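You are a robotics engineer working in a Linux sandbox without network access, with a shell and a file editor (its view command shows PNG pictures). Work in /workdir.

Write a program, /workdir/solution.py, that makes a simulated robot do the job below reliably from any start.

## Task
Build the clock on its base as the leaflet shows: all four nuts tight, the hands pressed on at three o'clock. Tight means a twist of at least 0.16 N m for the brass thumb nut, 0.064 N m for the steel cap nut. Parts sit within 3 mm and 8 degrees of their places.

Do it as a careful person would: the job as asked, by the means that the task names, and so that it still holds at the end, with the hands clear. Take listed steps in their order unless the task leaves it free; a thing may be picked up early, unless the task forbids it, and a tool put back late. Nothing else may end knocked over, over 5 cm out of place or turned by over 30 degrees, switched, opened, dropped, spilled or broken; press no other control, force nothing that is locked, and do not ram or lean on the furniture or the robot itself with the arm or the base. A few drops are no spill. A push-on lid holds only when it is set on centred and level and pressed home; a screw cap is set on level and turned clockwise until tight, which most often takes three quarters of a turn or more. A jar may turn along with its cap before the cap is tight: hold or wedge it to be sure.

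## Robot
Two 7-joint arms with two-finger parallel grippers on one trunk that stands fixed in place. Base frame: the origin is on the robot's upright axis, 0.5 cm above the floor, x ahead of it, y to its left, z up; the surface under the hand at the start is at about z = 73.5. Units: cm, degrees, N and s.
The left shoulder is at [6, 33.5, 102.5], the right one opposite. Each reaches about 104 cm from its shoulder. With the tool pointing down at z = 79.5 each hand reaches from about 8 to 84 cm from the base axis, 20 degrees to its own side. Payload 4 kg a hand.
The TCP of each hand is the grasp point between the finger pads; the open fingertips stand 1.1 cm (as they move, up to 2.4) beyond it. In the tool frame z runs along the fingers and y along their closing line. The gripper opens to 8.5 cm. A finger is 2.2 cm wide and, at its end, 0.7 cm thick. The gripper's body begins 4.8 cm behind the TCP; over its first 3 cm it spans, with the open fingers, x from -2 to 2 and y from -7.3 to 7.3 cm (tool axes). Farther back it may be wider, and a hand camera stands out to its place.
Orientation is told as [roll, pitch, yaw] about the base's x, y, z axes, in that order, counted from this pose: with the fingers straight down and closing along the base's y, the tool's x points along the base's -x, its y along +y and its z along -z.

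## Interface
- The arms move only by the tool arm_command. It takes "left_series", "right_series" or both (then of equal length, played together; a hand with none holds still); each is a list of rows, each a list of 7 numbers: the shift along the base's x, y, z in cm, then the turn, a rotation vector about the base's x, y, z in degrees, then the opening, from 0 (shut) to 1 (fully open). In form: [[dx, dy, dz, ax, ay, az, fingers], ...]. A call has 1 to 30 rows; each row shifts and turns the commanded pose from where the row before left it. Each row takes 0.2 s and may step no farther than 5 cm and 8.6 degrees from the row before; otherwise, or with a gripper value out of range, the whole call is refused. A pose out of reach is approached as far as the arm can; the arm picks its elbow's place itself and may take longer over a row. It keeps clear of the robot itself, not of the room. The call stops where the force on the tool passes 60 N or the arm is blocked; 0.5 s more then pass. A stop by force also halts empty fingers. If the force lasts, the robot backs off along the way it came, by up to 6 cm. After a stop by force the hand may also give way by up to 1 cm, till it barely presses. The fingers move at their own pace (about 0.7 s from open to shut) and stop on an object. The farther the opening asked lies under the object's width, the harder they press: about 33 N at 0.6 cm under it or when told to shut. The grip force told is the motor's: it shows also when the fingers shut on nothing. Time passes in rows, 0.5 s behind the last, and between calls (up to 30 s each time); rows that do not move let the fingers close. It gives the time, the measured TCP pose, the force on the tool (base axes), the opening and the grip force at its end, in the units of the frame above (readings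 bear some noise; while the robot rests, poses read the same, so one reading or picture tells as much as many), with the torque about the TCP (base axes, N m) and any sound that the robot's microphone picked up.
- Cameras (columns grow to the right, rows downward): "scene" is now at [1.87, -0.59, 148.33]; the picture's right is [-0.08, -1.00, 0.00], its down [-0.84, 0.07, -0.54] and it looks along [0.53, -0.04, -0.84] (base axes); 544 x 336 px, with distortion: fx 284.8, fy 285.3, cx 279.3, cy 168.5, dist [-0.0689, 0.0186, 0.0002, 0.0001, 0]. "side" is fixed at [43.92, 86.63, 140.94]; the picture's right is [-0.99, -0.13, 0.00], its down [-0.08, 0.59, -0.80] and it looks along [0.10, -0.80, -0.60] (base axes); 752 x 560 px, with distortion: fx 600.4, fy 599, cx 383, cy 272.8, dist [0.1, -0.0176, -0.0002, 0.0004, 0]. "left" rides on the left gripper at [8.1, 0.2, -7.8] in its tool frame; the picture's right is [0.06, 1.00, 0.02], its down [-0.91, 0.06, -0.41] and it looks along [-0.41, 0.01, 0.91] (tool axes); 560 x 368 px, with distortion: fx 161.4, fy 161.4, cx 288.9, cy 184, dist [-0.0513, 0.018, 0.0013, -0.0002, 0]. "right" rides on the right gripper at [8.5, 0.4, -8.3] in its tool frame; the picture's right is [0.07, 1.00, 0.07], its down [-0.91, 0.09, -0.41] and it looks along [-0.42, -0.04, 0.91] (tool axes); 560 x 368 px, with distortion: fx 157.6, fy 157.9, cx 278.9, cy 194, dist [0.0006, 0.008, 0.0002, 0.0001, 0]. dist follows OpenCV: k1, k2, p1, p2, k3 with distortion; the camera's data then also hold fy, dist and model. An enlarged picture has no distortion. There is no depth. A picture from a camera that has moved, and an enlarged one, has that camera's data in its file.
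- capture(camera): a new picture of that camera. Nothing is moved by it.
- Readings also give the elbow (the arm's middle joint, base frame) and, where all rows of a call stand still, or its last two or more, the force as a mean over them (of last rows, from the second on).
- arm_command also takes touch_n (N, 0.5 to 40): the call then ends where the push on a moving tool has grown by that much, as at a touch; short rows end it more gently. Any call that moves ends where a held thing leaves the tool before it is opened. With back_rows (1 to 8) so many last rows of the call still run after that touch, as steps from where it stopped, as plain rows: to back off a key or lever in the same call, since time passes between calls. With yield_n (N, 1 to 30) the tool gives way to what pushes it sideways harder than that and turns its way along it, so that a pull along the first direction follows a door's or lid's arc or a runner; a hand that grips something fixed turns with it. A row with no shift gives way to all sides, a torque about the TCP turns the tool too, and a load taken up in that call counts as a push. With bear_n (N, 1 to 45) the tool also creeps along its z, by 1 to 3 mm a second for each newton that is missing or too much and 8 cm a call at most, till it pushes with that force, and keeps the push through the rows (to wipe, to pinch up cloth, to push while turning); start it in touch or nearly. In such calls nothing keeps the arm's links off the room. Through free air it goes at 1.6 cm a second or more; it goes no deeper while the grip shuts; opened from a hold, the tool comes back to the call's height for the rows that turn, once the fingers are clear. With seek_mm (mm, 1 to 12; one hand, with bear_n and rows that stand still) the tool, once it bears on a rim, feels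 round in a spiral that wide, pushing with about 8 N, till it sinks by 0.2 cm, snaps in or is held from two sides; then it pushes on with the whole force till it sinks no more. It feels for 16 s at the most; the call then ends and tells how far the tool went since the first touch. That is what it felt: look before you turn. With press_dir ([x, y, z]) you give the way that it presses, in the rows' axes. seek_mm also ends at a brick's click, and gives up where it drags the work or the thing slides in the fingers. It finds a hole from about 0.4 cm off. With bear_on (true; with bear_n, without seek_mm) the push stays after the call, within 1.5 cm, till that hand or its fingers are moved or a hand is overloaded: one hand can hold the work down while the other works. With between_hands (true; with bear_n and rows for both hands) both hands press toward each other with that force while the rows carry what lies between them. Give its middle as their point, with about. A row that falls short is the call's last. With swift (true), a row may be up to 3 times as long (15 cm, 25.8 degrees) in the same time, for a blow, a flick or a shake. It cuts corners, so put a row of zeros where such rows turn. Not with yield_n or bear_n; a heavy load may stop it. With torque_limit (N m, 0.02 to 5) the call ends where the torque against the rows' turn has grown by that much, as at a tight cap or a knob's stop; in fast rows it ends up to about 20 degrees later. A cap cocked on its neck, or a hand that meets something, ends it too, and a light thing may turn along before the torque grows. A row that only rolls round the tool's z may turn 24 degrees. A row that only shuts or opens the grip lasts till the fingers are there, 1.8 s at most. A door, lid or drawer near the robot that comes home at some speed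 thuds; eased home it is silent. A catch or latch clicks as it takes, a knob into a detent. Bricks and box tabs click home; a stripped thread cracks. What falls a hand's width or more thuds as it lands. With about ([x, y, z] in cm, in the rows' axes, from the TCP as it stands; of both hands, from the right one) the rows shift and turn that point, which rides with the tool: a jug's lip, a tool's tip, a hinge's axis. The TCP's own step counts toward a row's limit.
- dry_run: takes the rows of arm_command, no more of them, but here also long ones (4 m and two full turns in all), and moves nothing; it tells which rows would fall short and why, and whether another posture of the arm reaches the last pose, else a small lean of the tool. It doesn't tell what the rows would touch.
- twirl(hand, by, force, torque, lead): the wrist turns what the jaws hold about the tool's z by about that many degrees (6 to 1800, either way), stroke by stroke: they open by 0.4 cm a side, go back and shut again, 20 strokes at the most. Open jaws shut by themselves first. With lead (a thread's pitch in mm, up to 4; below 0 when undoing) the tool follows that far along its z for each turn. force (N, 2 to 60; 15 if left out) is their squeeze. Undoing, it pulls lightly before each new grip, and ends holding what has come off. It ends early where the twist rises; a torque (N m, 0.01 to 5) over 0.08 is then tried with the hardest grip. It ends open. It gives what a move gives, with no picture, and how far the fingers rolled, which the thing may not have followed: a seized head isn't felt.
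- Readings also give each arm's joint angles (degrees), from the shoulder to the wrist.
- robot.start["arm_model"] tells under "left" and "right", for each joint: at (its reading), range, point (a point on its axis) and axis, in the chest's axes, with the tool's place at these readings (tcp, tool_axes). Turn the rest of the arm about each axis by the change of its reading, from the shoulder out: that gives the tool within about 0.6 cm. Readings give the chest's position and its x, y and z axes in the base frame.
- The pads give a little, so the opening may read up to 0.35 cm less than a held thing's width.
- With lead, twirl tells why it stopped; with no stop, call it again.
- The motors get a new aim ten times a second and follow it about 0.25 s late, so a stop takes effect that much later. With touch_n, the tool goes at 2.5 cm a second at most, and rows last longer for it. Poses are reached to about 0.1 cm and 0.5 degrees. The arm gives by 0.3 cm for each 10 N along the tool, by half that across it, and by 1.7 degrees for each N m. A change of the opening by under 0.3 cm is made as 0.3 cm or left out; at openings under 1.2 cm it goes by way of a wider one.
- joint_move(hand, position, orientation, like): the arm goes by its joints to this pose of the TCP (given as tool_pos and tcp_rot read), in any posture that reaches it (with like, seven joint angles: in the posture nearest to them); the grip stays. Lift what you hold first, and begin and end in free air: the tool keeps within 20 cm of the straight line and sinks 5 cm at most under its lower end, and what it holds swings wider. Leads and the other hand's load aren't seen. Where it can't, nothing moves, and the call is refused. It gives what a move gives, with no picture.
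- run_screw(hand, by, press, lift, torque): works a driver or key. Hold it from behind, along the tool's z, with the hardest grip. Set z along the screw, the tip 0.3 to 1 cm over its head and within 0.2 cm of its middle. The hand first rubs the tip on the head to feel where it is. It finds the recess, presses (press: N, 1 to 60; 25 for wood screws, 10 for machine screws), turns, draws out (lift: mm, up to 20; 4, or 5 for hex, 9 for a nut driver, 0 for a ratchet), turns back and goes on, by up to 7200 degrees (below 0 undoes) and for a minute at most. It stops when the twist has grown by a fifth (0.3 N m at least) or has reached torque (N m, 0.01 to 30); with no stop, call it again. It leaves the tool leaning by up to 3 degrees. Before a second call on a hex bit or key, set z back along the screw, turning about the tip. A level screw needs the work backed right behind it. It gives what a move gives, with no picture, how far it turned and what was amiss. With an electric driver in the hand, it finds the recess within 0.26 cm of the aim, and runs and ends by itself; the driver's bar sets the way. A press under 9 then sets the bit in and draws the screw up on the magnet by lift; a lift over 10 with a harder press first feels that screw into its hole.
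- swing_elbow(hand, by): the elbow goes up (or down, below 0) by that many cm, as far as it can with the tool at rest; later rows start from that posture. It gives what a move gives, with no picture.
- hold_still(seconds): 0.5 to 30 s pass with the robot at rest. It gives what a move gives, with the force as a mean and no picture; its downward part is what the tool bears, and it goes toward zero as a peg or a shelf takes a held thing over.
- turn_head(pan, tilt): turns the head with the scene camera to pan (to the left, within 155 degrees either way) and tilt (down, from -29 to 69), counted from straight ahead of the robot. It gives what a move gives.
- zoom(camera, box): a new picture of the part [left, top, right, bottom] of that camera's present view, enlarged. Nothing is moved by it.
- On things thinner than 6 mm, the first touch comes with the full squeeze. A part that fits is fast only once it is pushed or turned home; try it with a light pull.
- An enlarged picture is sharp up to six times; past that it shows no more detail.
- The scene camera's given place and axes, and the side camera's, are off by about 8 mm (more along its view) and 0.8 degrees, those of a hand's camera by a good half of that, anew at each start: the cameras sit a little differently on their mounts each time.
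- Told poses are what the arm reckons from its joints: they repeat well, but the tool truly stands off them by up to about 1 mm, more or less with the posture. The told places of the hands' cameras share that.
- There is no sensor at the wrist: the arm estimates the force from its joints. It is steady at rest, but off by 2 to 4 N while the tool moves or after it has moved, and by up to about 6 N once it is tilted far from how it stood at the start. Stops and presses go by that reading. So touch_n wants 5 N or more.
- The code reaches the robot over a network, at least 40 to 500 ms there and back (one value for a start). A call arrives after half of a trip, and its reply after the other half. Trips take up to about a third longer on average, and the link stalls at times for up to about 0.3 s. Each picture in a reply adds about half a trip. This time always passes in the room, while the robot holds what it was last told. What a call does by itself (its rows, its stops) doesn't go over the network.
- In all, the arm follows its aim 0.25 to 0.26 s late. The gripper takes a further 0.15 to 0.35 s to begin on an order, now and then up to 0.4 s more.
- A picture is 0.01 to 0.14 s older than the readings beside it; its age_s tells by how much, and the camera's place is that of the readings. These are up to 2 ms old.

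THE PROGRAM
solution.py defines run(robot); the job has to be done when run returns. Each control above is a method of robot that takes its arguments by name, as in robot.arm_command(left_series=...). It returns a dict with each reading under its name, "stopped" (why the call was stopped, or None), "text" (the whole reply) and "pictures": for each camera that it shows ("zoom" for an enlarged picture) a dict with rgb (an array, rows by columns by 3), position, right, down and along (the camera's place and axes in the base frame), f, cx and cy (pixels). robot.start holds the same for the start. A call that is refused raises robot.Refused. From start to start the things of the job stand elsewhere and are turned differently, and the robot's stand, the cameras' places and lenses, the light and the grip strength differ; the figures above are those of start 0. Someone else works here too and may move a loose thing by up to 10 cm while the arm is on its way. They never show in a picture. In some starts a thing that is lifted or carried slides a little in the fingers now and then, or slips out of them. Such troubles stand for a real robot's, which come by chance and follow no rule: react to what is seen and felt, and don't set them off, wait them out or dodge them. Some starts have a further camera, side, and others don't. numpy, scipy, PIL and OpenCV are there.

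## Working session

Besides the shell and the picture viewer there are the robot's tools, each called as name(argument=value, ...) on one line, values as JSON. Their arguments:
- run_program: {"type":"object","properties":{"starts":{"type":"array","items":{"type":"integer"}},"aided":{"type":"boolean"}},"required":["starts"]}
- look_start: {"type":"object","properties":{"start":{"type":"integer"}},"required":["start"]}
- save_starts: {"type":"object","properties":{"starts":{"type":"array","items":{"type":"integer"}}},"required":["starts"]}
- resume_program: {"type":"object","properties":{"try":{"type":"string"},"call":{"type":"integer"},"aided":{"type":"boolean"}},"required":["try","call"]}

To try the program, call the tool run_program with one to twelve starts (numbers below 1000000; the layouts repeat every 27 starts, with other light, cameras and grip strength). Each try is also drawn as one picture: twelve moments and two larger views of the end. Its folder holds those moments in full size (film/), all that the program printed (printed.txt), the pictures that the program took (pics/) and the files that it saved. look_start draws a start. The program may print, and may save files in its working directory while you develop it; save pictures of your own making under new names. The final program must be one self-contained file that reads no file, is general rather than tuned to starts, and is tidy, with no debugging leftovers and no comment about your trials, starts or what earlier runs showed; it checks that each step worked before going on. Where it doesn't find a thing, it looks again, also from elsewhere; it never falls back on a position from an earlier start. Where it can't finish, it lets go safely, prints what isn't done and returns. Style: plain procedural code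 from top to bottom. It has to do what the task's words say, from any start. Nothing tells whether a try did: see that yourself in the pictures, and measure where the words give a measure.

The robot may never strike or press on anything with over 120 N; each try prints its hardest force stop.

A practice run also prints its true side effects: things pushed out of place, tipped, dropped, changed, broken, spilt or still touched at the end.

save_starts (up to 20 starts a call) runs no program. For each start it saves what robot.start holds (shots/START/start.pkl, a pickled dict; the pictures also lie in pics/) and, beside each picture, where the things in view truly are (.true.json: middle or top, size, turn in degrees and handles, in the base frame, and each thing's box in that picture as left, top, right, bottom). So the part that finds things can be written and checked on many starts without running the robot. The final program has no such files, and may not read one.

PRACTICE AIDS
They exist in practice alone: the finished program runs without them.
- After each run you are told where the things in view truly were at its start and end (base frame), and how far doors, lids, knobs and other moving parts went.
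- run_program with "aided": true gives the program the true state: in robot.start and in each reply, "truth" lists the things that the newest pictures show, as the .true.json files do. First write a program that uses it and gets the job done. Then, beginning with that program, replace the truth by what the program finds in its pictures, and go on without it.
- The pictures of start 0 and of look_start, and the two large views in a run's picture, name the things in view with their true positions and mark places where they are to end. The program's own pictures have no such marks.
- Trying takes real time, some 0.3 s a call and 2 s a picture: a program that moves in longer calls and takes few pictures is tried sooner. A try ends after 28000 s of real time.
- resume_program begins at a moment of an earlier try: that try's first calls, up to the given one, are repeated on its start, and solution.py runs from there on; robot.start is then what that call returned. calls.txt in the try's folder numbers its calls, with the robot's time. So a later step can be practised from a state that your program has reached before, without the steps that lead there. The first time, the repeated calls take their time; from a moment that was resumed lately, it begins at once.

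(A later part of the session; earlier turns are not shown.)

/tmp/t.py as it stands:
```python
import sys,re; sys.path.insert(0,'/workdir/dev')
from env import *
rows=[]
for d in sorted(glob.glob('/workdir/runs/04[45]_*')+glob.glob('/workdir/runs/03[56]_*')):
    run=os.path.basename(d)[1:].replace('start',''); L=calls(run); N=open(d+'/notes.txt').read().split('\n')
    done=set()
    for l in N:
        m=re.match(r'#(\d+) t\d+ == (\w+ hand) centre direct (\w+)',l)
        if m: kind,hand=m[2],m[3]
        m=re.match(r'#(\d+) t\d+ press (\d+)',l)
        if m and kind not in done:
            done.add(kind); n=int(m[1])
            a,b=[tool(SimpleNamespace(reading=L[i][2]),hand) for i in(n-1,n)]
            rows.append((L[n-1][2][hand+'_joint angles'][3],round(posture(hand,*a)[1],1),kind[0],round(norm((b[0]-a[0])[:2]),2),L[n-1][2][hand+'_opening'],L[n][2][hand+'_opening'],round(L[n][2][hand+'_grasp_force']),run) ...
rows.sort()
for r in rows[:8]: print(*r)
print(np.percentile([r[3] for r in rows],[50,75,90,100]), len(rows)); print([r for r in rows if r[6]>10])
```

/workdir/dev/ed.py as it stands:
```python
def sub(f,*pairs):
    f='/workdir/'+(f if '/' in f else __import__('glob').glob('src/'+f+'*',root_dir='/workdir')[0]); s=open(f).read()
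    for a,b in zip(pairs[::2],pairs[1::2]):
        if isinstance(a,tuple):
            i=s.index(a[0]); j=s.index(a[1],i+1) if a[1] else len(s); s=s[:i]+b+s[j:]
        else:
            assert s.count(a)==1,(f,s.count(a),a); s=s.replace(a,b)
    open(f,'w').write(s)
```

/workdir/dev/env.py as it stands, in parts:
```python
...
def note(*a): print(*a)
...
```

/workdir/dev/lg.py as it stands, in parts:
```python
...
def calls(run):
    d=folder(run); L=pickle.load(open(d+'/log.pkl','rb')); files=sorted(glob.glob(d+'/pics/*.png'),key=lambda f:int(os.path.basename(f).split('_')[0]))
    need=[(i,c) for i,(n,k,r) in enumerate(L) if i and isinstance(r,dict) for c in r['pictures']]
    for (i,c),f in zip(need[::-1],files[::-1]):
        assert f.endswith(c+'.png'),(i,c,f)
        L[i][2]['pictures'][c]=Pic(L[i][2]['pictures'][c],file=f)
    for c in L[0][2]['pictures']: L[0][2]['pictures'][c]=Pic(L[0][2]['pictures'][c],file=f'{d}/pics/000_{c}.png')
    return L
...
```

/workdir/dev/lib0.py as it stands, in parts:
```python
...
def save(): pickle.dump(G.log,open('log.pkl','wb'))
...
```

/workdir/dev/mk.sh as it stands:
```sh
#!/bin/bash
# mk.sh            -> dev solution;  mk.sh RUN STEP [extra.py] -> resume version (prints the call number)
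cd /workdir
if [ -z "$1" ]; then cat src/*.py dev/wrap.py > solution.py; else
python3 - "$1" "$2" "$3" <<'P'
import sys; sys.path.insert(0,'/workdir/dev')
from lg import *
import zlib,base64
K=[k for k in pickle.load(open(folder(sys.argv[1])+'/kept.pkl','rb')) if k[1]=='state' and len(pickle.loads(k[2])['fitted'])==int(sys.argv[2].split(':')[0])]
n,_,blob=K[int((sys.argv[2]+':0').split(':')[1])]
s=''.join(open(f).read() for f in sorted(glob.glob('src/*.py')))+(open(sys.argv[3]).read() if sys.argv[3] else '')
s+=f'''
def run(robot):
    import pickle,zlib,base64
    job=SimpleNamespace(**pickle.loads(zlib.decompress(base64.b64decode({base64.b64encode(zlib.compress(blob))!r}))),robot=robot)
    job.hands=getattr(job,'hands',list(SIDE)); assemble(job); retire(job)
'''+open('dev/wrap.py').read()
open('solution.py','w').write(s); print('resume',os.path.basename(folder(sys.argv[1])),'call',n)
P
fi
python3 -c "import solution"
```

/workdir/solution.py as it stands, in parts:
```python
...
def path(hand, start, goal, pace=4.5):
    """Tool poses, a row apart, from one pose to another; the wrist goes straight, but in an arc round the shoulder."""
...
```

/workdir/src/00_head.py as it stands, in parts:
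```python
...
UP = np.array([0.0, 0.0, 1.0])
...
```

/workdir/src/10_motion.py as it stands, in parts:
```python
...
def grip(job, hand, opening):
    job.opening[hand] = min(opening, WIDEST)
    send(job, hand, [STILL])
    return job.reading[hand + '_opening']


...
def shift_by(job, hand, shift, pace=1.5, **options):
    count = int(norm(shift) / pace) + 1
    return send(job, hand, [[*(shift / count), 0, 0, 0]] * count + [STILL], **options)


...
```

resume_program(try="044_start383", call=1186, aided=true)

```text
start 383: the program ran to its end; ended at 2204 s after 58 calls; force stops 0; side effects: none; picture: runs/049_start383/film.png
truly, at the start (base frame, cm): clock base middle [78.2, -9.7, 79.8], turned -112.0 degrees; spring barrel middle [61.7, 20.0, 74.5], turned -16.0 degrees; centre wheel middle [87.8, 18.7, 75.5], turned 13.0 degrees; copper third wheel middle [66.3, 31.5, 74.8], turned 170.0 degrees; steel escape wheel middle [58.1, 28.5, 74.7], turned -75.0 degrees; black anchor middle [54.0, -37.7, 74.2], turned 95.0 degrees; brass bridge middle [53.7, -8.9, 74.9], turned 81.0 degrees; clock bell middle [71.3, 19.1, 74.5], turned 69.0 degrees; small hour wheel middle [75.1, 36.6, 74.3], turned 176.0 degrees; dial ring middle [73.4, -36.2, 74.2], turned -85.0 degrees; brass thumb nut middle [55.2, -26.7, 74.0], turned -35.0 degrees; brass thumb nut middle [49.8, -28.1, 74.0], turned 106.0 degrees; brass thumb nut middle [60.5, -46.6, 74.0], turned -30.0 degrees; short hour hand middle [61.6, -38.2, 73.9], turned 84.0 degrees; long minute hand middle [46.1, -49.0, 73.9], turned 67.0 degrees; steel cap nut middle [55.1, 7.9, 74.2], turned -86.0 degrees
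truly, at the end (base frame, cm): clock base middle [78.1, -9.6, 79.8], turned -111.0 degrees; spring barrel middle [79.8, -5.5, 76.8], turned 6.0 degrees; centre wheel middle [78.2, -9.6, 77.9], turned 1.0 degrees; copper third wheel middle [76.8, -13.0, 79.2], turned 120.0 degrees; steel escape wheel middle [75.6, -16.0, 79.7], turned -74.0 degrees; black anchor middle [74.7, -18.4, 80.1], turned -108.0 degrees; brass bridge middle [78.2, -9.6, 81.3], turned 68.0 degrees; clock bell middle [86.7, -1.7, 79.0], turned 97.0 degrees; small hour wheel middle [78.1, -9.6, 82.4], turned 132.0 degrees; dial ring middle [78.1, -9.6, 82.1], turned -111.0 degrees; brass thumb nut middle [73.8, -20.6, 82.1], turned -53.0 degrees; brass thumb nut middle [82.5, 1.4, 82.1], turned 149.0 degrees; brass thumb nut middle [86.6, -1.7, 80.6], turned 64.0 degrees; short hour hand middle [77.3, -11.6, 83.7], turned -112.0 degrees; long minute hand middle [81.2, -10.7, 84.6], turned -109.0 degrees; steel cap nut middle [55.1, 7.9, 74.2], turned -86.0 degrees
```

```bash
cd /workdir; cat >> /tmp/t.py <<'P'
R=sorted((r[4],r[5]) for r in rows); print(R[:8],R[-16:])
P
python3 /tmp/t.py | tail -1; grep -E "seated|press|==" runs/049_start383/notes.txt | cut -c1-170; cat > /tmp/x.py <<'P'
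def assemble(job):
    hand='right'
    for k in range(40):
        grip(job,hand,2.0); a=grip(job,hand,0.7)
        if k%2: job.opening[hand]=a
        shift_by(job,hand,UP*0.5*(-1)**k,pace=0.15,touch_n=12); b=job.reading[hand+'_opening']
        note('G',k%2,a,b)
def retire(job): pass
P
dev/mk.sh 44_383 13 /tmp/x.py
```

```text
[(0.59, 0.59), (0.59, 0.63), (0.59, 0.64), (0.6, 0.63), (0.61, 0.61), (0.61, 0.61), (0.61, 0.68), (0.63, 0.63)] [(0.75, 0.75), (0.75, 0.75), (0.75, 0.75), (0.76, 0.76), (0.76, 0.76), (0.77, 0.77), (0.77, 0.77), (0.77, 0.77), (0.77, 0.77), (0.77, 0.77), (0.8, 0.6), (0.8, 0.6), (0.8, 0.8), (0.81, 0.52), (0.81, 0.81), (0.81, 0.81)]
#0 t2118 == minute hand centre direct right 2.16 [-136.5   12.     0. ] [45.96 12.  ] 1.45 2.85
#33 t2165 seated minute hand 2 0.75 [-0.01  0.01  0.12] 3.31 true off [-0.    0.02  0.55] -3.5 tilt 6
#42 t2180 press 12 [-0.01  0.02 -0.69]  1.39 [-2.7, 1.0, -3.6]
#50 t2192 press 12 [0.03 0.01 0.04]  0.75 [-3.3, 0.0, 5.0]
#51 t2196 press 22 [ 0.08  0.05 -0.1 ] heard: snap 0.61 [-6.5, -1.7, 19.3]
#58 t2204 seated minute hand 2 0.73 [ 0.01 -0.01 -0.01] 2.06 true off [-0.02  0.07  0.05] -2.5 tilt 0
resume 044_start383 call 1186
```

resume_program(try="044_start383", call=1186, aided=true)

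```text
start 383: the program ran to its end; ended at 2279 s after 120 calls; force stops 0; side effects: none; picture: runs/050_start383/film.png
truly, at the start (base frame, cm): clock base middle [78.2, -9.7, 79.8], turned -112.0 degrees; spring barrel middle [61.7, 20.0, 74.5], turned -16.0 degrees; centre wheel middle [87.8, 18.7, 75.5], turned 13.0 degrees; copper third wheel middle [66.3, 31.5, 74.8], turned 170.0 degrees; steel escape wheel middle [58.1, 28.5, 74.7], turned -75.0 degrees; black anchor middle [54.0, -37.7, 74.2], turned 95.0 degrees; brass bridge middle [53.7, -8.9, 74.9], turned 81.0 degrees; clock bell middle [71.3, 19.1, 74.5], turned 69.0 degrees; small hour wheel middle [75.1, 36.6, 74.3], turned 176.0 degrees; dial ring middle [73.4, -36.2, 74.2], turned -85.0 degrees; brass thumb nut middle [55.2, -26.7, 74.0], turned -35.0 degrees; brass thumb nut middle [49.8, -28.1, 74.0], turned 106.0 degrees; brass thumb nut middle [60.5, -46.6, 74.0], turned -30.0 degrees; short hour hand middle [61.6, -38.2, 73.9], turned 84.0 degrees; long minute hand middle [46.1, -49.0, 73.9], turned 67.0 degrees; steel cap nut middle [55.1, 7.9, 74.2], turned -86.0 degrees
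truly, at the end (base frame, cm): clock base middle [78.1, -9.6, 79.8], turned -111.0 degrees; spring barrel middle [79.8, -5.5, 76.8], turned 6.0 degrees; centre wheel middle [78.2, -9.6, 77.9], turned 1.0 degrees; copper third wheel middle [76.8, -13.0, 79.2], turned 120.0 degrees; steel escape wheel middle [75.6, -16.0, 79.7], turned -74.0 degrees; black anchor middle [74.7, -18.4, 80.1], turned -111.0 degrees; brass bridge middle [78.1, -9.6, 81.3], turned 68.0 degrees; clock bell middle [86.7, -1.7, 79.0], turned 97.0 degrees; small hour wheel middle [78.1, -9.6, 82.4], turned 132.0 degrees; dial ring middle [78.1, -9.6, 82.1], turned -111.0 degrees; brass thumb nut middle [73.8, -20.6, 82.1], turned -53.0 degrees; brass thumb nut middle [82.5, 1.4, 82.1], turned 149.0 degrees; brass thumb nut middle [86.6, -1.7, 80.6], turned 64.0 degrees; short hour hand middle [77.3, -11.6, 83.7], turned -112.0 degrees; long minute hand middle [46.1, -49.0, 73.9], turned 67.0 degrees; steel cap nut middle [55.1, 7.9, 74.2], turned -86.0 degrees
```

```bash
cd /workdir; grep " G " runs/050_start383/notes.txt | cut -d' ' -f4- | sort | tr '\n' ';'
```

```text
0 0.61 0.61;0 0.61 0.61;0 0.61 0.61;0 0.61 0.61;0 0.61 0.61;0 0.61 0.61;0 0.64 0.64;0 0.64 0.64;0 0.64 0.64;0 0.67 0.67;0 0.67 0.67;0 0.67 0.67;0 0.67 0.67;0 0.67 0.67;0 0.67 0.67;0 0.72 0.72;0 0.72 0.72;0 0.75 0.75;0 0.75 0.75;0 0.75 0.75;1 0.61 0.61;1 0.61 0.61;1 0.61 0.61;1 0.61 0.61;1 0.61 0.61;1 0.61 0.61;1 0.64 0.64;1 0.64 0.64;1 0.64 0.64;1 0.64 0.64;1 0.64 0.64;1 0.64 0.64;1 0.67 0.67;1 0.67 0.67;1 0.72 0.72;1 0.72 0.72;1 0.75 0.75;1 0.75 0.75;1 0.75 0.75;1 0.81 0.81;
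```

```bash
cd /workdir; cp dev/final_046.py solution.py; python3 - <<'P'
import sys; sys.path.insert(0,'/workdir/dev')
from env import *
L=calls('49_383')
for i in range(22,55):
    n,k,r=L[i]
    if n=='arm_command': print(i,np.sum(k['right_series'],0)[:3].round(2),round(k['right_series'][0][6]*8.5,2),r['right_tool_pos'],r['right_opening'],r['right_grasp_force'],r['stopped'],r['right_joint angles'][3],r['time'],[t['yaw'] for t in r.get('truth') or [] if 'minute' in t['name']],[l[:100] for l in r['text'].split('\n') if not l.startswith(('left', 'right', 'time', 'chest', 'head'))])
P
```

```text
23 [-0.02 -0.03  0.  ] 0.0 [77.94, -9.83, 89.32] 1.39 40.9 None 21.9 2152.0 [-112.0] []
24 [0.   0.02 0.  ] 0.0 [77.94, -9.74, 89.26] 1.39 40.9 None 21.8 2153.2 [-112.0] []
25 [ 0.   -0.03  0.  ] 0.0 [77.96, -9.82, 89.31] 1.39 40.9 None 21.9 2154.4 [-112.0] []
26 [ 0.    0.   -0.87] 0.0 [78.0, -9.83, 88.4] 1.39 40.7 None 23.3 2156.3 [-112.0] []
27 [ 0.    0.   -1.06] 0.0 [77.96, -9.79, 87.75] 1.39 41.2 None 24.8 2157.9 [-112.0] []
28 [0. 0. 0.] 1.95 [77.95, -9.78, 87.72] 2.0 0.1 None 24.3 2159.7 [-108.0] []
29 [0.   0.   3.12] 1.95 [77.94, -9.82, 90.42] 2.0 0.1 None 19.2 2161.3 [-108.0] []
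31 [ 0. -0.  0.] 1.95 [77.93, -9.84, 90.44] 2.0 0.0 None 19.4 2162.5 [-108.0] []
32 [-6.24 -6.45 -0.02] 8.5 [71.68, -16.28, 90.37] 8.53 0.0 None 55.7 2165.0 [-108.0] []
34 [6.87 7.1  0.03] 2.0 [78.53, -9.2, 90.4] 2.0 0.1 None 12.4 2168.2 [-108.0] []
35 [ 0.    0.   -2.28] 2.0 [78.55, -9.22, 88.15] 2.0 0.0 None 18.5 2170.0 [-108.0] []
36 [-0.    0.04  0.  ] 2.0 [78.57, -9.1, 88.12] 2.0 0.1 None 18.0 2171.2 [-108.0] []
37 [-0.01 -0.04  0.  ] 2.0 [78.56, -9.11, 88.14] 2.0 0.1 None 18.0 2172.4 [-108.0] []
38 [-0.   -0.03  0.  ] 2.0 [78.57, -9.21, 88.13] 2.0 0.1 None 18.3 2173.6 [-108.0] []
39 [-0.01  0.02  0.  ] 2.0 [78.56, -9.22, 88.11] 2.0 0.1 None 18.3 2174.8 [-108.0] []
40 [-0.    0.02  0.  ] 2.0 [78.54, -9.14, 88.11] 2.0 0.0 None 18.3 2176.0 [-108.0] []
41 [0. 0. 0.] 0.7 [78.54, -9.15, 88.12] 0.81 0.0 None 18.0 2177.4 [-108.0] []
42 [ 0.    0.   -1.08] 0.7 [78.53, -9.16, 86.98] 1.39 21.2 None 21.2 2180.3 [-111.0] []
43 [0.  0.  1.2] 0.7 [78.51, -9.17, 88.2] 1.39 40.7 None 19.0 2181.3 [-111.0] []
44 [0. 0. 0.] 2.0 [78.51, -9.17, 88.22] 2.0 0.0 None 19.1 2182.5 [-111.0] []
45 [0.   0.   3.12] 2.0 [78.45, -9.12, 91.32] 2.0 0.1 None 10.1 2184.1 [-111.0] []
46 [ 0.1  -0.06 -0.92] 2.0 [78.63, -9.17, 90.38] 2.0 0.0 None 11.8 2185.5 [-111.0] []
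47 [ 0.    0.   -2.26] 2.0 [78.64, -9.23, 88.15] 2.0 0.1 None 18.3 2187.3 [-111.0] []
48 [-0.1   0.05  0.  ] 2.0 [78.53, -9.17, 88.17] 2.0 0.0 None 19.0 2188.5 [-111.0] []
49 [0. 0. 0.] 0.7 [78.51, -9.2, 88.19] 0.75 0.1 None 20.0 2189.7 [-111.0] []
50 [ 0.    0.   -1.08] 0.7 [78.56, -9.18, 87.71] 0.75 0.0 None 21.1 2192.1 [-109.0] []
51 [ 0.    0.   -1.48] 0.7 [78.59, -9.14, 87.58] 0.61 4.6 None 22.8 2195.7 [-109.0] ['heard: snap']
52 [0.  0.  1.2] 0.7 [78.62, -9.14, 87.59] 0.61 2.3 None 20.8 2196.7 [-109.0] []
53 [0. 0. 0.] 2.0 [78.59, -9.14, 87.59] 2.0 0.1 None 21.0 2198.3 [-109.0] []
54 [0.   0.   3.12] 2.0 [78.55, -9.14, 89.86] 2.0 0.0 None 13.9 2199.9 [-109.0] []
```

```bash
cd /workdir/dev; python3 - <<'P'
from ed import sub
sub('50','''    grip(job, hand, 0.7)
    for force''','''    if grip(job, hand, 0.7) > 0.78:
        grip(job, hand, 2.0)
        grip(job, hand, 0.68)
    for force''',
'''    """Presses a clock hand down by its hub, with the fingertips astride the arbor, until it snaps on."""''',
'''    """Presses a clock hand down by its hub, with the fingertips astride the arbor, until it snaps on.

    Fingertips that stop too far apart would slide off the hub, so they are closed anew."""''')
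P
cd ..; python3 dev/final.py; cp solution.py dev/final_051.py; diff dev/final_046.py solution.py; python3 -c "import solution"
```

```text
2026 lines
1098c1098
< def by_marks(view, pose, span):
---
> def by_marks(views, pose, span):
1100a1101
>     score = np.zeros(len(turns))
1102,1107c1103,1110
<     pixels = project(view, placed(pose, [ticks @ about_z(turn).T for turn in turns]))
<     colour = sample(cv2.GaussianBlur(np.log(view.rgb.astype(np.float32) + 6), (0, 0), 1.0), pixels)
<     seen = sample(cv2.erode(view.clear, np.ones((9, 9))), pixels) > 0.99
<     dark = np.clip(np.median(colour[seen, 1]) - colour[..., 1], -0.2, 0.8) * seen
<     red = (colour[..., 0] - colour[..., 1]) * seen
<     score = dark[:, 3:].sum(1) / (seen[:, 3:].sum(1) + 1) + np.minimum(red[:, :3], 0.5).mean(1)
---
>     for view in views:
>         pixels = project(view, placed(pose, [ticks @ about_z(turn).T for turn in turns]))
>         colour = sample(cv2.GaussianBlur(np.log(view.rgb.astype(np.float32) + 6), (0, 0), 1.0), pixels)
>         seen = sample(cv2.erode(view.clear, np.ones((9, 9))), pixels) > 0.99
>         if seen.any():
>             colour = (colour - np.median(colour[seen], 0)) * seen[..., None]
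>             dark, red = np.clip(-colour[..., 1], -0.2, 0.8), np.minimum(colour[..., 0] - colour[..., 1], 0.5)
>             score += dark[:, 3:].sum(1) / (seen[:, 3:].sum(1) + 1) + red[:, :3].mean(1)
1117c1120
<     return score, by_marks(view, pose, 180) if kind == 'dial' else pose
---
>     return score, by_marks([view], pose, 180) if kind == 'dial' else pose
1244c1247
<     pose = by_marks(views[0], pose, 180) if kind == 'dial' else pose
---
>     pose = by_marks(views, pose, 180) if kind == 'dial' else pose
1477c1480
<     return score, by_marks(views[-1], pose, 12) if kind == 'dial' else pose
---
>     return score, by_marks(views[-1:], pose, 12) if kind == 'dial' else pose
1748c1751,1753
<     """Presses a clock hand down by its hub, with the fingertips astride the arbor, until it snaps on."""
---
>     """Presses a clock hand down by its hub, with the fingertips astride the arbor, until it snaps on.
> 
>     Fingertips that stop too far apart would slide off the hub, so they are closed anew."""
1756c1761,1763
<     grip(job, hand, 0.7)
---
>     if grip(job, hand, 0.7) > 0.78:
>         grip(job, hand, 2.0)
>         grip(job, hand, 0.68)
```

run_program(starts=[404,431,437,412,413,414,415,416,417,418,419,420])

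```text
start 404: the program ran to its end; ended at 1933 s after 1170 calls; force stops 0; side effects: none; picture: runs/051_start404/film.png
truly, at the start (base frame, cm): clock base middle [73.7, 30.3, 81.2], turned -97.0 degrees; spring barrel middle [51.3, 37.3, 75.9], turned -20.0 degrees; centre wheel middle [78.0, 76.7, 76.9], turned 28.0 degrees; copper third wheel middle [69.7, 55.4, 77.2], turned 57.0 degrees; steel escape wheel middle [53.4, 74.0, 76.1], turned -8.0 degrees; black anchor middle [52.8, 58.8, 75.6], turned 47.0 degrees; brass bridge middle [54.6, 15.5, 76.3], turned 111.0 degrees; clock bell middle [48.7, 69.0, 75.9], turned -72.0 degrees; small hour wheel middle [70.1, -5.7, 75.7], turned -22.0 degrees; dial ring middle [84.9, 2.6, 75.6], turned 46.0 degrees; brass thumb nut middle [65.2, 8.5, 75.4], turned 104.0 degrees; brass thumb nut middle [58.7, 70.1, 75.4], turned -74.0 degrees; brass thumb nut middle [71.3, -11.9, 75.4], turned 165.0 degrees; short hour hand middle [61.4, -13.1, 75.3], turned -25.0 degrees; long minute hand middle [78.0, -16.1, 75.3], turned -99.0 degrees; steel cap nut middle [58.9, -2.8, 75.6], turned 88.0 degrees
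truly, at the end (base frame, cm): clock base middle [73.7, 30.3, 81.2], turned -97.0 degrees; spring barrel middle [74.3, 34.7, 78.2], turned 3.0 degrees; centre wheel middle [73.7, 30.3, 79.3], turned 49.0 degrees; copper third wheel middle [73.3, 26.7, 80.6], turned 98.0 degrees; steel escape wheel middle [72.8, 23.5, 81.1], turned -126.0 degrees; black anchor middle [72.5, 21.0, 81.5], turned -93.0 degrees; brass bridge middle [73.8, 30.3, 82.7], turned -97.0 degrees; clock bell middle [80.1, 40.1, 80.4], turned -108.0 degrees; small hour wheel middle [73.7, 30.3, 83.8], turned 1.0 degrees; dial ring middle [73.7, 30.3, 83.5], turned -97.0 degrees; brass thumb nut middle [72.2, 18.6, 83.5], turned 92.0 degrees; brass thumb nut middle [75.2, 42.0, 83.5], turned -169.0 degrees; brass thumb nut middle [80.0, 40.1, 82.0], turned -173.0 degrees; short hour hand middle [73.4, 28.2, 85.1], turned -97.0 degrees; long minute hand middle [76.9, 30.0, 86.0], turned -96.0 degrees; steel cap nut middle [73.7, 30.3, 87.2], turned 108.0 degrees
The clock is built.

start 431: the program ran to its end; ended at 2077 s after 1233 calls; force stops 0; side effects: none; picture: runs/051_start431/film.png
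truly, at the start (base frame, cm): clock base middle [73.7, 30.3, 81.1], turned -97.0 degrees; spring barrel middle [51.3, 37.3, 75.8], turned -20.0 degrees; centre wheel middle [78.0, 76.7, 76.8], turned 28.0 degrees; copper third wheel middle [69.7, 55.4, 77.1], turned 57.0 degrees; steel escape wheel middle [53.4, 74.0, 76.0], turned -8.0 degrees; black anchor middle [52.8, 58.8, 75.6], turned 47.0 degrees; brass bridge middle [54.6, 15.5, 76.3], turned 111.0 degrees; clock bell middle [48.7, 69.0, 75.9], turned -72.0 degrees; small hour wheel middle [70.1, -5.7, 75.6], turned -22.0 degrees; dial ring middle [84.9, 2.6, 75.6], turned 46.0 degrees; brass thumb nut middle [65.2, 8.5, 75.4], turned 104.0 degrees; brass thumb nut middle [58.7, 70.1, 75.4], turned -74.0 degrees; brass thumb nut middle [71.3, -11.9, 75.4], turned 165.0 degrees; short hour hand middle [61.4, -13.1, 75.3], turned -25.0 degrees; long minute hand middle [78.0, -16.1, 75.3], turned -99.0 degrees; steel cap nut middle [58.9, -2.8, 75.5], turned 88.0 degrees
truly, at the end (base frame, cm): clock base middle [73.7, 30.3, 81.1], turned -97.0 degrees; spring barrel middle [74.3, 34.7, 78.2], turned 13.0 degrees; centre wheel middle [73.7, 30.3, 79.2], turned 49.0 degrees; copper third wheel middle [73.3, 26.7, 80.5], turned 98.0 degrees; steel escape wheel middle [72.9, 23.4, 81.0], turned -107.0 degrees; black anchor middle [72.5, 21.0, 81.4], turned -93.0 degrees; brass bridge middle [73.8, 30.3, 82.7], turned -97.0 degrees; clock bell middle [80.1, 40.1, 80.4], turned -107.0 degrees; small hour wheel middle [73.7, 30.3, 83.7], turned -4.0 degrees; dial ring middle [73.7, 30.3, 83.4], turned -97.0 degrees; brass thumb nut middle [75.2, 42.0, 83.5], turned 35.0 degrees; brass thumb nut middle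 [72.2, 18.6, 83.5], turned -143.0 degrees; brass thumb nut middle [80.0, 40.1, 82.0], turned -174.0 degrees; short hour hand middle [73.4, 28.2, 85.0], turned -98.0 degrees; long minute hand middle [76.9, 29.9, 85.9], turned -97.0 degrees; steel cap nut middle [73.7, 30.3, 87.1], turned 111.0 degrees
The clock is built.

start 437: the program ran to its end; ended at 2584 s after 1420 calls; force stops 0; side effects: none; picture: runs/051_start437/film.png
truly, at the start (base frame, cm): clock base middle [78.2, -9.7, 79.6], turned -112.0 degrees; spring barrel middle [61.7, 20.0, 74.3], turned -16.0 degrees; centre wheel middle [87.8, 18.7, 75.3], turned 13.0 degrees; copper third wheel middle [66.3, 31.5, 74.6], turned 170.0 degrees; steel escape wheel middle [58.1, 28.5, 74.5], turned -75.0 degrees; black anchor middle [54.0, -37.7, 74.0], turned 95.0 degrees; brass bridge middle [53.7, -8.9, 74.7], turned 81.0 degrees; clock bell middle [71.3, 19.1, 74.3], turned 69.0 degrees; small hour wheel middle [75.1, 36.6, 74.1], turned 176.0 degrees; dial ring middle [73.4, -36.2, 74.0], turned -85.0 degrees; brass thumb nut middle [55.2, -26.7, 73.8], turned -35.0 degrees; brass thumb nut middle [49.8, -28.1, 73.8], turned 106.0 degrees; brass thumb nut middle [60.5, -46.6, 73.8], turned -30.0 degrees; short hour hand middle [61.6, -38.2, 73.7], turned 84.0 degrees; long minute hand middle [46.1, -49.0, 73.7], turned 67.0 degrees; steel cap nut middle [55.1, 7.9, 74.0], turned -86.0 degrees
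truly, at the end (base frame, cm): clock base middle [78.1, -9.6, 79.6], turned -111.0 degrees; spring barrel middle [79.7, -5.4, 76.6], turned 12.0 degrees; centre wheel middle [78.1, -9.6, 77.6], turned -3.0 degrees; copper third wheel middle [76.8, -13.0, 78.9], turned 120.0 degrees; steel escape wheel middle [75.6, -16.0, 79.4], turned -78.0 degrees; black anchor middle [74.6, -18.3, 79.9], turned -108.0 degrees; brass bridge middle [78.2, -9.6, 81.1], turned 69.0 degrees; clock bell middle [86.6, -1.6, 78.8], turned 98.0 degrees; small hour wheel middle [78.1, -9.6, 82.2], turned 120.0 degrees; dial ring middle [78.1, -9.6, 81.8], turned -111.0 degrees; brass thumb nut middle [73.8, -20.6, 81.9], turned -48.0 degrees; brass thumb nut middle [82.4, 1.4, 81.9], turned 152.0 degrees; brass thumb nut middle [86.6, -1.6, 80.4], turned 57.0 degrees; short hour hand middle [77.3, -11.5, 83.4], turned -112.0 degrees; long minute hand middle [81.2, -10.5, 84.4], turned -107.0 degrees; steel cap nut middle [78.1, -9.6, 85.5], turned -107.0 degrees
The clock is built.

start 412: the program ran to its end; ended at 1885 s after 1103 calls; force stops 0; side effects: none; picture: runs/051_start412/film.png
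truly, at the start (base frame, cm): clock base middle [73.3, 15.1, 81.2], turned -64.0 degrees; spring barrel middle [41.9, 55.0, 75.9], turned 177.0 degrees; centre wheel middle [64.8, 55.7, 77.9], turned 175.0 degrees; copper third wheel middle [75.5, 50.6, 76.2], turned -149.0 degrees; steel escape wheel middle [56.0, 53.2, 76.1], turned 14.0 degrees; black anchor middle [65.4, -22.0, 75.6], turned 116.0 degrees; brass bridge middle [57.4, 9.7, 76.3], turned 108.0 degrees; clock bell middle [51.0, 28.5, 75.9], turned 169.0 degrees; small hour wheel middle [67.5, -14.8, 75.7], turned 30.0 degrees; dial ring middle [83.8, -12.6, 75.6], turned -39.0 degrees; brass thumb nut middle [54.7, 35.7, 75.4], turned -83.0 degrees; brass thumb nut middle [47.1, 44.3, 75.4], turned -57.0 degrees; brass thumb nut middle [66.2, -2.3, 75.4], turned -167.0 degrees; short hour hand middle [64.4, -29.2, 75.3], turned -64.0 degrees; long minute hand middle [90.2, -31.4, 75.3], turned 11.0 degrees; steel cap nut middle [67.3, -7.3, 75.6], turned 125.0 degrees
truly, at the end (base frame, cm): clock base middle [73.1, 15.2, 81.2], turned -64.0 degrees; spring barrel middle [71.2, 19.2, 78.2], turned 134.0 degrees; centre wheel middle [73.1, 15.1, 79.2], turned 143.0 degrees; copper third wheel middle [74.8, 11.9, 80.5], turned 137.0 degrees; steel escape wheel middle [76.2, 9.0, 81.0], turned -30.0 degrees; black anchor middle [77.3, 6.7, 81.5], turned -60.0 degrees; brass bridge middle [73.1, 15.1, 82.7], turned 116.0 degrees; clock bell middle [73.0, 26.8, 80.4], turned 175.0 degrees; small hour wheel middle [73.2, 15.2, 83.8], turned 45.0 degrees; dial ring middle [73.1, 15.2, 83.4], turned -64.0 degrees; brass thumb nut middle [68.0, 25.8, 83.5], turned -104.0 degrees; brass thumb nut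 middle [73.0, 26.8, 82.0], turned -42.0 degrees; brass thumb nut middle [78.3, 4.6, 83.5], turned -139.0 degrees; short hour hand middle [74.1, 13.3, 85.0], turned -64.0 degrees; long minute hand middle [76.0, 16.6, 86.0], turned -64.0 degrees; steel cap nut middle [73.1, 15.2, 87.1], turned 133.0 degrees
The clock is built.

start 413: the program ran to its end; ended at 1996 s after 1142 calls; force stops 0; side effects: none; picture: runs/051_start413/film.png
truly, at the start (base frame, cm): clock base middle [66.2, -2.3, 80.3], turned -68.0 degrees; spring barrel middle [47.3, -35.4, 75.0], turned 17.0 degrees; centre wheel middle [51.3, 36.5, 76.0], turned -140.0 degrees; copper third wheel middle [77.3, 40.0, 75.3], turned 69.0 degrees; steel escape wheel middle [67.6, 43.1, 75.2], turned 31.0 degrees; black anchor middle [56.8, -30.6, 74.8], turned 42.0 degrees; brass bridge middle [46.5, -0.9, 75.5], turned 98.0 degrees; clock bell middle [55.3, 20.2, 75.1], turned 167.0 degrees; small hour wheel middle [45.3, 26.1, 74.8], turned -178.0 degrees; dial ring middle [85.4, -25.9, 74.8], turned 11.0 degrees; brass thumb nut middle [52.0, -21.6, 74.6], turned -70.0 degrees; brass thumb nut middle [62.4, -22.9, 74.6], turned -78.0 degrees; brass thumb nut middle [60.6, 36.8, 74.6], turned 84.0 degrees; short hour hand middle [53.6, -47.1, 74.5], turned 98.0 degrees; long minute hand middle [70.0, -48.5, 74.5], turned 47.0 degrees; steel cap nut middle [78.3, 11.7, 74.7], turned 101.0 degrees
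truly, at the end (base frame, cm): clock base middle [66.2, -2.3, 80.3], turned -68.0 degrees; spring barrel middle [64.5, 1.8, 77.4], turned 79.0 degrees; centre wheel middle [66.2, -2.3, 78.4], turned -123.0 degrees; copper third wheel middle [67.6, -5.7, 79.7], turned -6.0 degrees; steel escape wheel middle [68.8, -8.7, 80.2], turned -15.0 degrees; black anchor middle [69.7, -11.1, 80.7], turned -63.0 degrees; brass bridge middle [66.2, -2.3, 81.9], turned 112.0 degrees; clock bell middle [66.9, 9.3, 79.6], turned 159.0 degrees; small hour wheel middle [66.2, -2.4, 82.9], turned 176.0 degrees; dial ring middle [66.2, -2.3, 82.6], turned -68.0 degrees; brass thumb nut middle [66.9, 9.3, 81.2], turned -46.0 degrees; brass thumb nut middle [70.6, -13.3, 82.7], turned -71.0 degrees; brass thumb nut middle [61.8, 8.6, 82.7], turned 44.0 degrees; short hour hand middle [67.0, -4.3, 84.2], turned -68.0 degrees; long minute hand middle [69.2, -1.2, 85.1], turned -70.0 degrees; steel cap nut middle [66.2, -2.3, 86.3], turned 93.0 degrees
The clock is built.

start 414: the program ran to its end; ended at 1756 s after 1087 calls; force stops 0; side effects: none; picture: runs/051_start414/film.png
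truly, at the start (base frame, cm): clock base middle [67.3, 21.3, 80.6], turned -69.0 degrees; spring barrel middle [52.3, 51.8, 75.3], turned 55.0 degrees; centre wheel middle [61.4, 58.0, 77.3], turned -172.0 degrees; copper third wheel middle [76.4, 40.6, 75.6], turned 81.0 degrees; steel escape wheel middle [76.4, 59.2, 75.5], turned 107.0 degrees; black anchor middle [59.5, 1.5, 75.0], turned 75.0 degrees; brass bridge middle [53.0, 16.4, 75.7], turned 97.0 degrees; clock bell middle [48.9, 71.1, 75.3], turned 149.0 degrees; small hour wheel middle [56.6, -8.3, 75.1], turned -157.0 degrees; dial ring middle [72.0, -8.5, 75.0], turned -52.0 degrees; brass thumb nut middle [45.1, 26.3, 74.8], turned -102.0 degrees; brass thumb nut middle [46.8, 31.9, 74.8], turned -18.0 degrees; brass thumb nut middle [53.5, -21.1, 74.8], turned 138.0 degrees; short hour hand middle [54.2, -30.2, 74.7], turned -161.0 degrees; long minute hand middle [74.5, -19.9, 74.7], turned -63.0 degrees; steel cap nut middle [59.1, 5.1, 75.0], turned 115.0 degrees
truly, at the end (base frame, cm): clock base middle [67.3, 21.3, 80.6], turned -69.0 degrees; spring barrel middle [65.7, 25.5, 77.6], turned 17.0 degrees; centre wheel middle [67.3, 21.3, 78.7], turned 123.0 degrees; copper third wheel middle [68.7, 17.9, 80.0], turned 141.0 degrees; steel escape wheel middle [69.8, 14.9, 80.5], turned 49.0 degrees; black anchor middle [70.7, 12.5, 80.9], turned -64.0 degrees; brass bridge middle [67.2, 21.4, 82.1], turned 112.0 degrees; clock bell middle [68.1, 32.9, 79.8], turned 96.0 degrees; small hour wheel middle [67.3, 21.4, 83.2], turned -152.0 degrees; dial ring middle [67.3, 21.3, 82.9], turned -69.0 degrees; brass thumb nut middle [63.0, 32.3, 82.9], turned -101.0 degrees; brass thumb nut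 middle [71.6, 10.3, 82.9], turned -51.0 degrees; brass thumb nut middle [68.1, 32.9, 81.4], turned -177.0 degrees; short hour hand middle [68.1, 19.4, 84.5], turned -68.0 degrees; long minute hand middle [70.3, 22.5, 85.4], turned -68.0 degrees; steel cap nut middle [67.3, 21.3, 86.6], turned 137.0 degrees
The clock is built.

start 415: the program ran to its end; ended at 2458 s after 1208 calls; force stops 0; side effects: none; picture: runs/051_start415/film.png
truly, at the start (base frame, cm): clock base middle [70.6, -6.0, 80.0], turned -83.0 degrees; spring barrel middle [69.3, 46.3, 74.7], turned -135.0 degrees; centre wheel middle [87.9, 24.9, 75.7], turned -53.0 degrees; copper third wheel middle [76.0, 17.7, 76.0], turned 113.0 degrees; steel escape wheel middle [66.5, 38.9, 74.9], turned 144.0 degrees; black anchor middle [53.6, -40.3, 74.4], turned -33.0 degrees; brass bridge middle [48.8, -5.5, 75.1], turned -84.0 degrees; clock bell middle [62.0, 21.5, 74.7], turned 50.0 degrees; small hour wheel middle [54.8, 34.2, 74.5], turned 130.0 degrees; dial ring middle [67.9, -35.1, 74.4], turned -69.0 degrees; brass thumb nut middle [46.7, -20.5, 74.2], turned -171.0 degrees; brass thumb nut middle [54.5, -29.7, 74.2], turned -84.0 degrees; brass thumb nut middle [44.3, -34.6, 74.2], turned -82.0 degrees; short hour hand middle [44.2, -51.6, 74.1], turned -170.0 degrees; long minute hand middle [65.6, -48.3, 74.1], turned 68.0 degrees; steel cap nut middle [52.4, 10.3, 74.4], turned -159.0 degrees
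truly, at the end (base frame, cm): clock base middle [70.5, -6.0, 80.0], turned -83.0 degrees; spring barrel middle [70.0, -1.6, 77.0], turned -174.0 degrees; centre wheel middle [70.5, -6.0, 78.0], turned -95.0 degrees; copper third wheel middle [70.9, -9.6, 79.3], turned 109.0 degrees; steel escape wheel middle [71.3, -12.8, 79.8], turned 130.0 degrees; black anchor middle [71.6, -15.3, 80.3], turned -79.0 degrees; brass bridge middle [70.6, -5.9, 81.5], turned -83.0 degrees; clock bell middle [74.4, 5.0, 79.2], turned 37.0 degrees; small hour wheel middle [70.5, -6.0, 82.6], turned 70.0 degrees; dial ring middle [70.5, -6.0, 82.2], turned -83.0 degrees; brass thumb nut middle [71.9, -17.7, 82.3], turned 170.0 degrees; brass thumb nut middle [69.2, 5.8, 82.3], turned -132.0 degrees; brass thumb nut middle [74.3, 5.0, 80.8], turned -35.0 degrees; short hour hand middle [70.8, -8.1, 83.8], turned -83.0 degrees; long minute hand middle [73.7, -5.5, 84.8], turned -82.0 degrees; steel cap nut middle [70.5, -6.0, 85.9], turned -172.0 degrees
The clock is built.

start 416: the program ran to its end; ended at 2358 s after 1213 calls; force stops 0; side effects: none; picture: runs/051_start416/film.png
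truly, at the start (base frame, cm): clock base middle [65.7, -9.9, 79.9], turned -103.0 degrees; spring barrel middle [75.0, 37.8, 74.6], turned 164.0 degrees; centre wheel middle [56.5, 31.7, 75.6], turned 134.0 degrees; copper third wheel middle [65.9, 16.9, 75.9], turned 133.0 degrees; steel escape wheel middle [49.4, 18.2, 74.8], turned -82.0 degrees; black anchor middle [92.0, 20.0, 74.4], turned 117.0 degrees; brass bridge middle [51.5, -6.8, 75.1], turned 65.0 degrees; clock bell middle [54.9, 16.1, 74.7], turned -74.0 degrees; small hour wheel middle [44.0, -8.1, 74.4], turned -128.0 degrees; dial ring middle [62.9, -33.8, 74.4], turned 7.0 degrees; brass thumb nut middle [51.1, -32.8, 74.2], turned 149.0 degrees; brass thumb nut middle [46.8, -29.9, 74.2], turned 49.0 degrees; brass thumb nut middle [41.5, -40.0, 74.2], turned 75.0 degrees; short hour hand middle [60.4, -48.8, 74.1], turned -101.0 degrees; long minute hand middle [51.8, -45.5, 74.1], turned -90.0 degrees; steel cap nut middle [51.8, -27.2, 74.3], turned -178.0 degrees
truly, at the end (base frame, cm): clock base middle [65.8, -9.9, 79.9], turned -103.0 degrees; spring barrel middle [66.7, -5.6, 77.0], turned 111.0 degrees; centre wheel middle [65.7, -9.9, 78.0], turned 88.0 degrees; copper third wheel middle [65.0, -13.5, 79.3], turned 140.0 degrees; steel escape wheel middle [64.2, -16.7, 79.8], turned -90.0 degrees; black anchor middle [63.6, -19.1, 80.2], turned -99.0 degrees; brass bridge middle [65.7, -9.9, 81.5], turned 77.0 degrees; clock bell middle [73.0, -0.8, 79.2], turned -118.0 degrees; small hour wheel middle [65.7, -9.9, 82.5], turned -49.0 degrees; dial ring middle [65.8, -9.9, 82.2], turned -103.0 degrees; brass thumb nut middle [63.1, -21.4, 82.3], turned 102.0 degrees; brass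 thumb nut middle [68.4, 1.6, 82.3], turned 61.0 degrees; brass thumb nut middle [73.0, -0.8, 80.8], turned -135.0 degrees; short hour hand middle [65.3, -12.0, 83.8], turned -102.0 degrees; long minute hand middle [68.9, -10.8, 84.7], turned -105.0 degrees; steel cap nut middle [65.8, -9.9, 85.9], turned -140.0 degrees
The clock is built.

start 417: the program ran to its end; ended at 2012 s after 1146 calls; force stops 0; side effects: none; picture: runs/051_start417/film.png
truly, at the start (base frame, cm): clock base middle [67.0, 9.3, 79.5], turned -79.0 degrees; spring barrel middle [46.9, 36.5, 74.2], turned -1.0 degrees; centre wheel middle [57.6, 32.7, 75.2], turned -133.0 degrees; copper third wheel middle [72.4, 31.9, 74.5], turned -111.0 degrees; steel escape wheel middle [62.9, 43.8, 75.4], turned -133.0 degrees; black anchor middle [44.3, 46.6, 73.9], turned -118.0 degrees; brass bridge middle [52.0, 11.7, 74.6], turned 109.0 degrees; clock bell middle [48.3, 1.2, 74.2], turned -167.0 degrees; small hour wheel middle [52.9, 45.5, 74.0], turned -178.0 degrees; dial ring middle [72.9, -13.8, 73.9], turned -58.0 degrees; brass thumb nut middle [82.8, 45.6, 73.7], turned -81.0 degrees; brass thumb nut middle [58.2, -13.3, 73.7], turned -68.0 degrees; brass thumb nut middle [55.9, -23.3, 73.7], turned -7.0 degrees; short hour hand middle [65.7, -31.3, 73.6], turned -124.0 degrees; long minute hand middle [86.6, -31.3, 73.6], turned 115.0 degrees; steel cap nut middle [55.0, -15.0, 73.9], turned -56.0 degrees
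truly, at the end (base frame, cm): clock base middle [67.0, 9.3, 79.5], turned -79.0 degrees; spring barrel middle [66.1, 13.7, 76.5], turned -30.0 degrees; centre wheel middle [67.0, 9.4, 77.6], turned 180.0 degrees; copper third wheel middle [67.7, 5.8, 78.9], turned -171.0 degrees; steel escape wheel middle [68.3, 2.6, 79.4], turned 180.0 degrees; black anchor middle [68.8, 0.1, 79.8], turned -75.0 degrees; brass bridge middle [67.0, 9.4, 81.0], turned 101.0 degrees; clock bell middle [69.9, 20.6, 78.7], turned -175.0 degrees; small hour wheel middle [67.0, 9.3, 82.1], turned 122.0 degrees; dial ring middle [67.0, 9.3, 81.7], turned -79.0 degrees; brass thumb nut middle [69.8, 20.6, 80.3], turned -125.0 degrees; brass thumb nut middle [64.7, 20.9, 81.8], turned -2.0 degrees; brass thumb nut middle [69.3, -2.2, 81.8], turned -13.0 degrees; short hour hand middle [67.4, 7.3, 83.4], turned -78.0 degrees; long minute hand middle [70.2, 9.9, 84.3], turned -80.0 degrees; steel cap nut middle [67.0, 9.3, 85.4], turned -35.0 degrees
The clock is built.

start 418: the program ran to its end; ended at 1759 s after 1088 calls; force stops 0; side effects: none; picture: runs/051_start418/film.png
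truly, at the start (base frame, cm): clock base middle [68.9, 3.5, 79.5], turned -98.0 degrees; spring barrel middle [63.1, 24.9, 74.2], turned 15.0 degrees; centre wheel middle [54.6, 36.9, 75.2], turned -12.0 degrees; copper third wheel middle [73.9, 37.9, 75.5], turned -121.0 degrees; steel escape wheel middle [54.2, 27.4, 74.4], turned 64.0 degrees; black anchor middle [50.6, -10.7, 74.0], turned 164.0 degrees; brass bridge middle [50.3, 8.6, 74.7], turned 82.0 degrees; clock bell middle [53.8, -20.6, 74.3], turned 140.0 degrees; small hour wheel middle [62.5, 45.2, 74.0], turned 22.0 degrees; dial ring middle [73.1, -25.7, 74.0], turned -172.0 degrees; brass thumb nut middle [71.2, 47.5, 73.8], turned -105.0 degrees; brass thumb nut middle [47.1, -17.7, 73.8], turned 145.0 degrees; brass thumb nut middle [59.9, -30.4, 73.8], turned 49.0 degrees; short hour hand middle [72.8, -40.1, 73.7], turned -10.0 degrees; long minute hand middle [43.9, -35.9, 73.7], turned -33.0 degrees; steel cap nut middle [86.2, 35.6, 73.9], turned -169.0 degrees
truly, at the end (base frame, cm): clock base middle [68.9, 3.5, 79.5], turned -98.0 degrees; spring barrel middle [69.5, 7.9, 76.6], turned -23.0 degrees; centre wheel middle [68.9, 3.5, 77.6], turned 3.0 degrees; copper third wheel middle [68.4, -0.1, 78.9], turned -70.0 degrees; steel escape wheel middle [68.0, -3.4, 79.4], turned 54.0 degrees; black anchor middle [67.6, -5.8, 79.8], turned -94.0 degrees; brass bridge middle [68.9, 3.5, 81.1], turned 82.0 degrees; clock bell middle [75.4, 13.2, 78.8], turned 172.0 degrees; small hour wheel middle [69.0, 3.5, 82.1], turned 14.0 degrees; dial ring middle [68.9, 3.5, 81.8], turned -98.0 degrees; brass thumb nut middle [70.5, 15.2, 81.9], turned -101.0 degrees; brass thumb nut middle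 [67.3, -8.2, 81.9], turned 130.0 degrees; brass thumb nut middle [75.3, 13.2, 80.4], turned 153.0 degrees; short hour hand middle [68.6, 1.4, 83.4], turned -98.0 degrees; long minute hand middle [72.1, 3.2, 84.3], turned -95.0 degrees; steel cap nut middle [68.9, 3.5, 85.5], turned 154.0 degrees
The clock is built.

start 419: the program ran to its end; ended at 1943 s after 1080 calls; force stops 0; side effects: none; picture: runs/051_start419/film.png
truly, at the start (base frame, cm): clock base middle [67.5, 26.1, 81.1], turned -63.0 degrees; spring barrel middle [43.4, 64.1, 75.9], turned -79.0 degrees; centre wheel middle [56.6, 55.1, 76.9], turned 58.0 degrees; copper third wheel middle [55.1, 43.0, 76.2], turned -175.0 degrees; steel escape wheel middle [75.1, 51.1, 76.1], turned 150.0 degrees; black anchor middle [59.5, 72.7, 75.6], turned 145.0 degrees; brass bridge middle [51.1, 22.0, 76.3], turned -77.0 degrees; clock bell middle [56.8, -6.5, 75.9], turned -25.0 degrees; small hour wheel middle [66.6, 5.7, 75.7], turned -171.0 degrees; dial ring middle [87.7, -0.7, 75.6], turned 89.0 degrees; brass thumb nut middle [55.1, 2.3, 75.4], turned 121.0 degrees; brass thumb nut middle [45.3, 40.6, 75.4], turned 173.0 degrees; brass thumb nut middle [60.8, -2.6, 75.4], turned -112.0 degrees; short hour hand middle [65.4, -21.2, 75.3], turned -16.0 degrees; long minute hand middle [70.6, -3.9, 75.3], turned -119.0 degrees; steel cap nut middle [55.5, 67.4, 75.6], turned -123.0 degrees
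truly, at the end (base frame, cm): clock base middle [67.5, 26.1, 81.1], turned -63.0 degrees; spring barrel middle [65.5, 30.1, 78.2], turned -132.0 degrees; centre wheel middle [67.5, 26.2, 79.2], turned -2.0 degrees; copper third wheel middle [69.2, 22.8, 80.5], turned 129.0 degrees; steel escape wheel middle [70.6, 20.0, 81.0], turned 106.0 degrees; black anchor middle [71.7, 17.7, 81.5], turned -59.0 degrees; brass bridge middle [67.5, 26.1, 82.7], turned -63.0 degrees; clock bell middle [67.3, 37.7, 80.4], turned -19.0 degrees; small hour wheel middle [67.5, 26.1, 83.8], turned 167.0 degrees; dial ring middle [67.5, 26.1, 83.4], turned -63.0 degrees; brass thumb nut middle [62.2, 36.7, 83.5], turned 153.0 degrees; brass thumb nut middle [72.8, 15.6, 83.5], turned 131.0 degrees; brass thumb nut middle [67.2, 37.7, 82.0], turned -83.0 degrees; short hour hand middle [68.5, 24.2, 85.0], turned -63.0 degrees; long minute hand middle [70.4, 27.5, 86.0], turned -64.0 degrees; steel cap nut middle [67.5, 26.1, 87.1], turned -156.0 degrees
The clock is built.

start 420: the program ran to its end; ended at 1785 s after 1085 calls; force stops 0; side effects: none; picture: runs/051_start420/film.png
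truly, at the start (base frame, cm): clock base middle [51.9, -0.4, 80.3], turned -176.0 degrees; spring barrel middle [37.6, 16.0, 75.0], turned -108.0 degrees; centre wheel middle [56.9, 20.4, 77.0], turned 49.0 degrees; copper third wheel middle [43.8, 33.0, 75.3], turned 76.0 degrees; steel escape wheel middle [34.2, 40.1, 75.2], turned 161.0 degrees; black anchor middle [28.9, 17.0, 74.7], turned 48.0 degrees; brass bridge middle [33.0, -6.9, 75.4], turned 98.0 degrees; clock bell middle [48.3, 44.4, 75.0], turned 21.0 degrees; small hour wheel middle [51.3, -19.7, 74.8], turned 0.0 degrees; dial ring middle [73.3, -38.3, 74.7], turned 96.0 degrees; brass thumb nut middle [46.1, -26.0, 74.5], turned -64.0 degrees; brass thumb nut middle [50.1, -35.9, 74.5], turned 98.0 degrees; brass thumb nut middle [35.2, 33.0, 74.5], turned 148.0 degrees; short hour hand middle [50.0, -49.2, 74.4], turned 136.0 degrees; long minute hand middle [60.3, -50.7, 74.4], turned 116.0 degrees; steel cap nut middle [38.0, -32.1, 74.7], turned -111.0 degrees
truly, at the end (base frame, cm): clock base middle [51.8, -0.5, 80.3], turned -176.0 degrees; spring barrel middle [56.3, -0.1, 77.3], turned -124.0 degrees; centre wheel middle [51.9, -0.5, 78.4], turned 40.0 degrees; copper third wheel middle [48.2, -0.7, 79.7], turned 55.0 degrees; steel escape wheel middle [45.0, -1.0, 80.2], turned 120.0 degrees; black anchor middle [42.4, -1.1, 80.6], turned -172.0 degrees; brass bridge middle [51.9, -0.5, 81.8], turned -176.0 degrees; clock bell middle [62.7, -4.7, 79.5], turned -73.0 degrees; small hour wheel middle [51.8, -0.5, 82.9], turned 13.0 degrees; dial ring middle [51.8, -0.5, 82.5], turned -176.0 degrees; brass thumb nut middle [40.1, -1.3, 82.6], turned -41.0 degrees; brass thumb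 nut middle [63.6, 0.4, 82.6], turned 116.0 degrees; brass thumb nut middle [62.7, -4.7, 81.1], turned 47.0 degrees; short hour hand middle [49.7, -0.6, 84.2], turned -176.0 degrees; long minute hand middle [52.1, -3.7, 85.1], turned -176.0 degrees; steel cap nut middle [51.8, -0.5, 86.2], turned -108.0 degrees
The clock is built.
```

```bash
cd /workdir; cmp solution.py dev/final_051.py && echo same; grep -n -i -E "open\(|truth|note\(|pickle|start [0-9]|trial|debug|print\(" solution.py; ls runs/051_start416/film | tail -4; python3 - <<'P'
from PIL import Image
im=Image.open('/workdir/runs/051_start416/film.png'); print(im.size); im.thumbnail((1200,1200)); im.save('/tmp/a.png')
P
```

```text
same
2026:    print('The clock is not finished: ' + '; '.join(job.faults) + '.' if job.faults else 'The clock is built.')
08_1174s.png
09_1616s.png
10_1988s.png
11_2358s.png
(1280, 1000)
```

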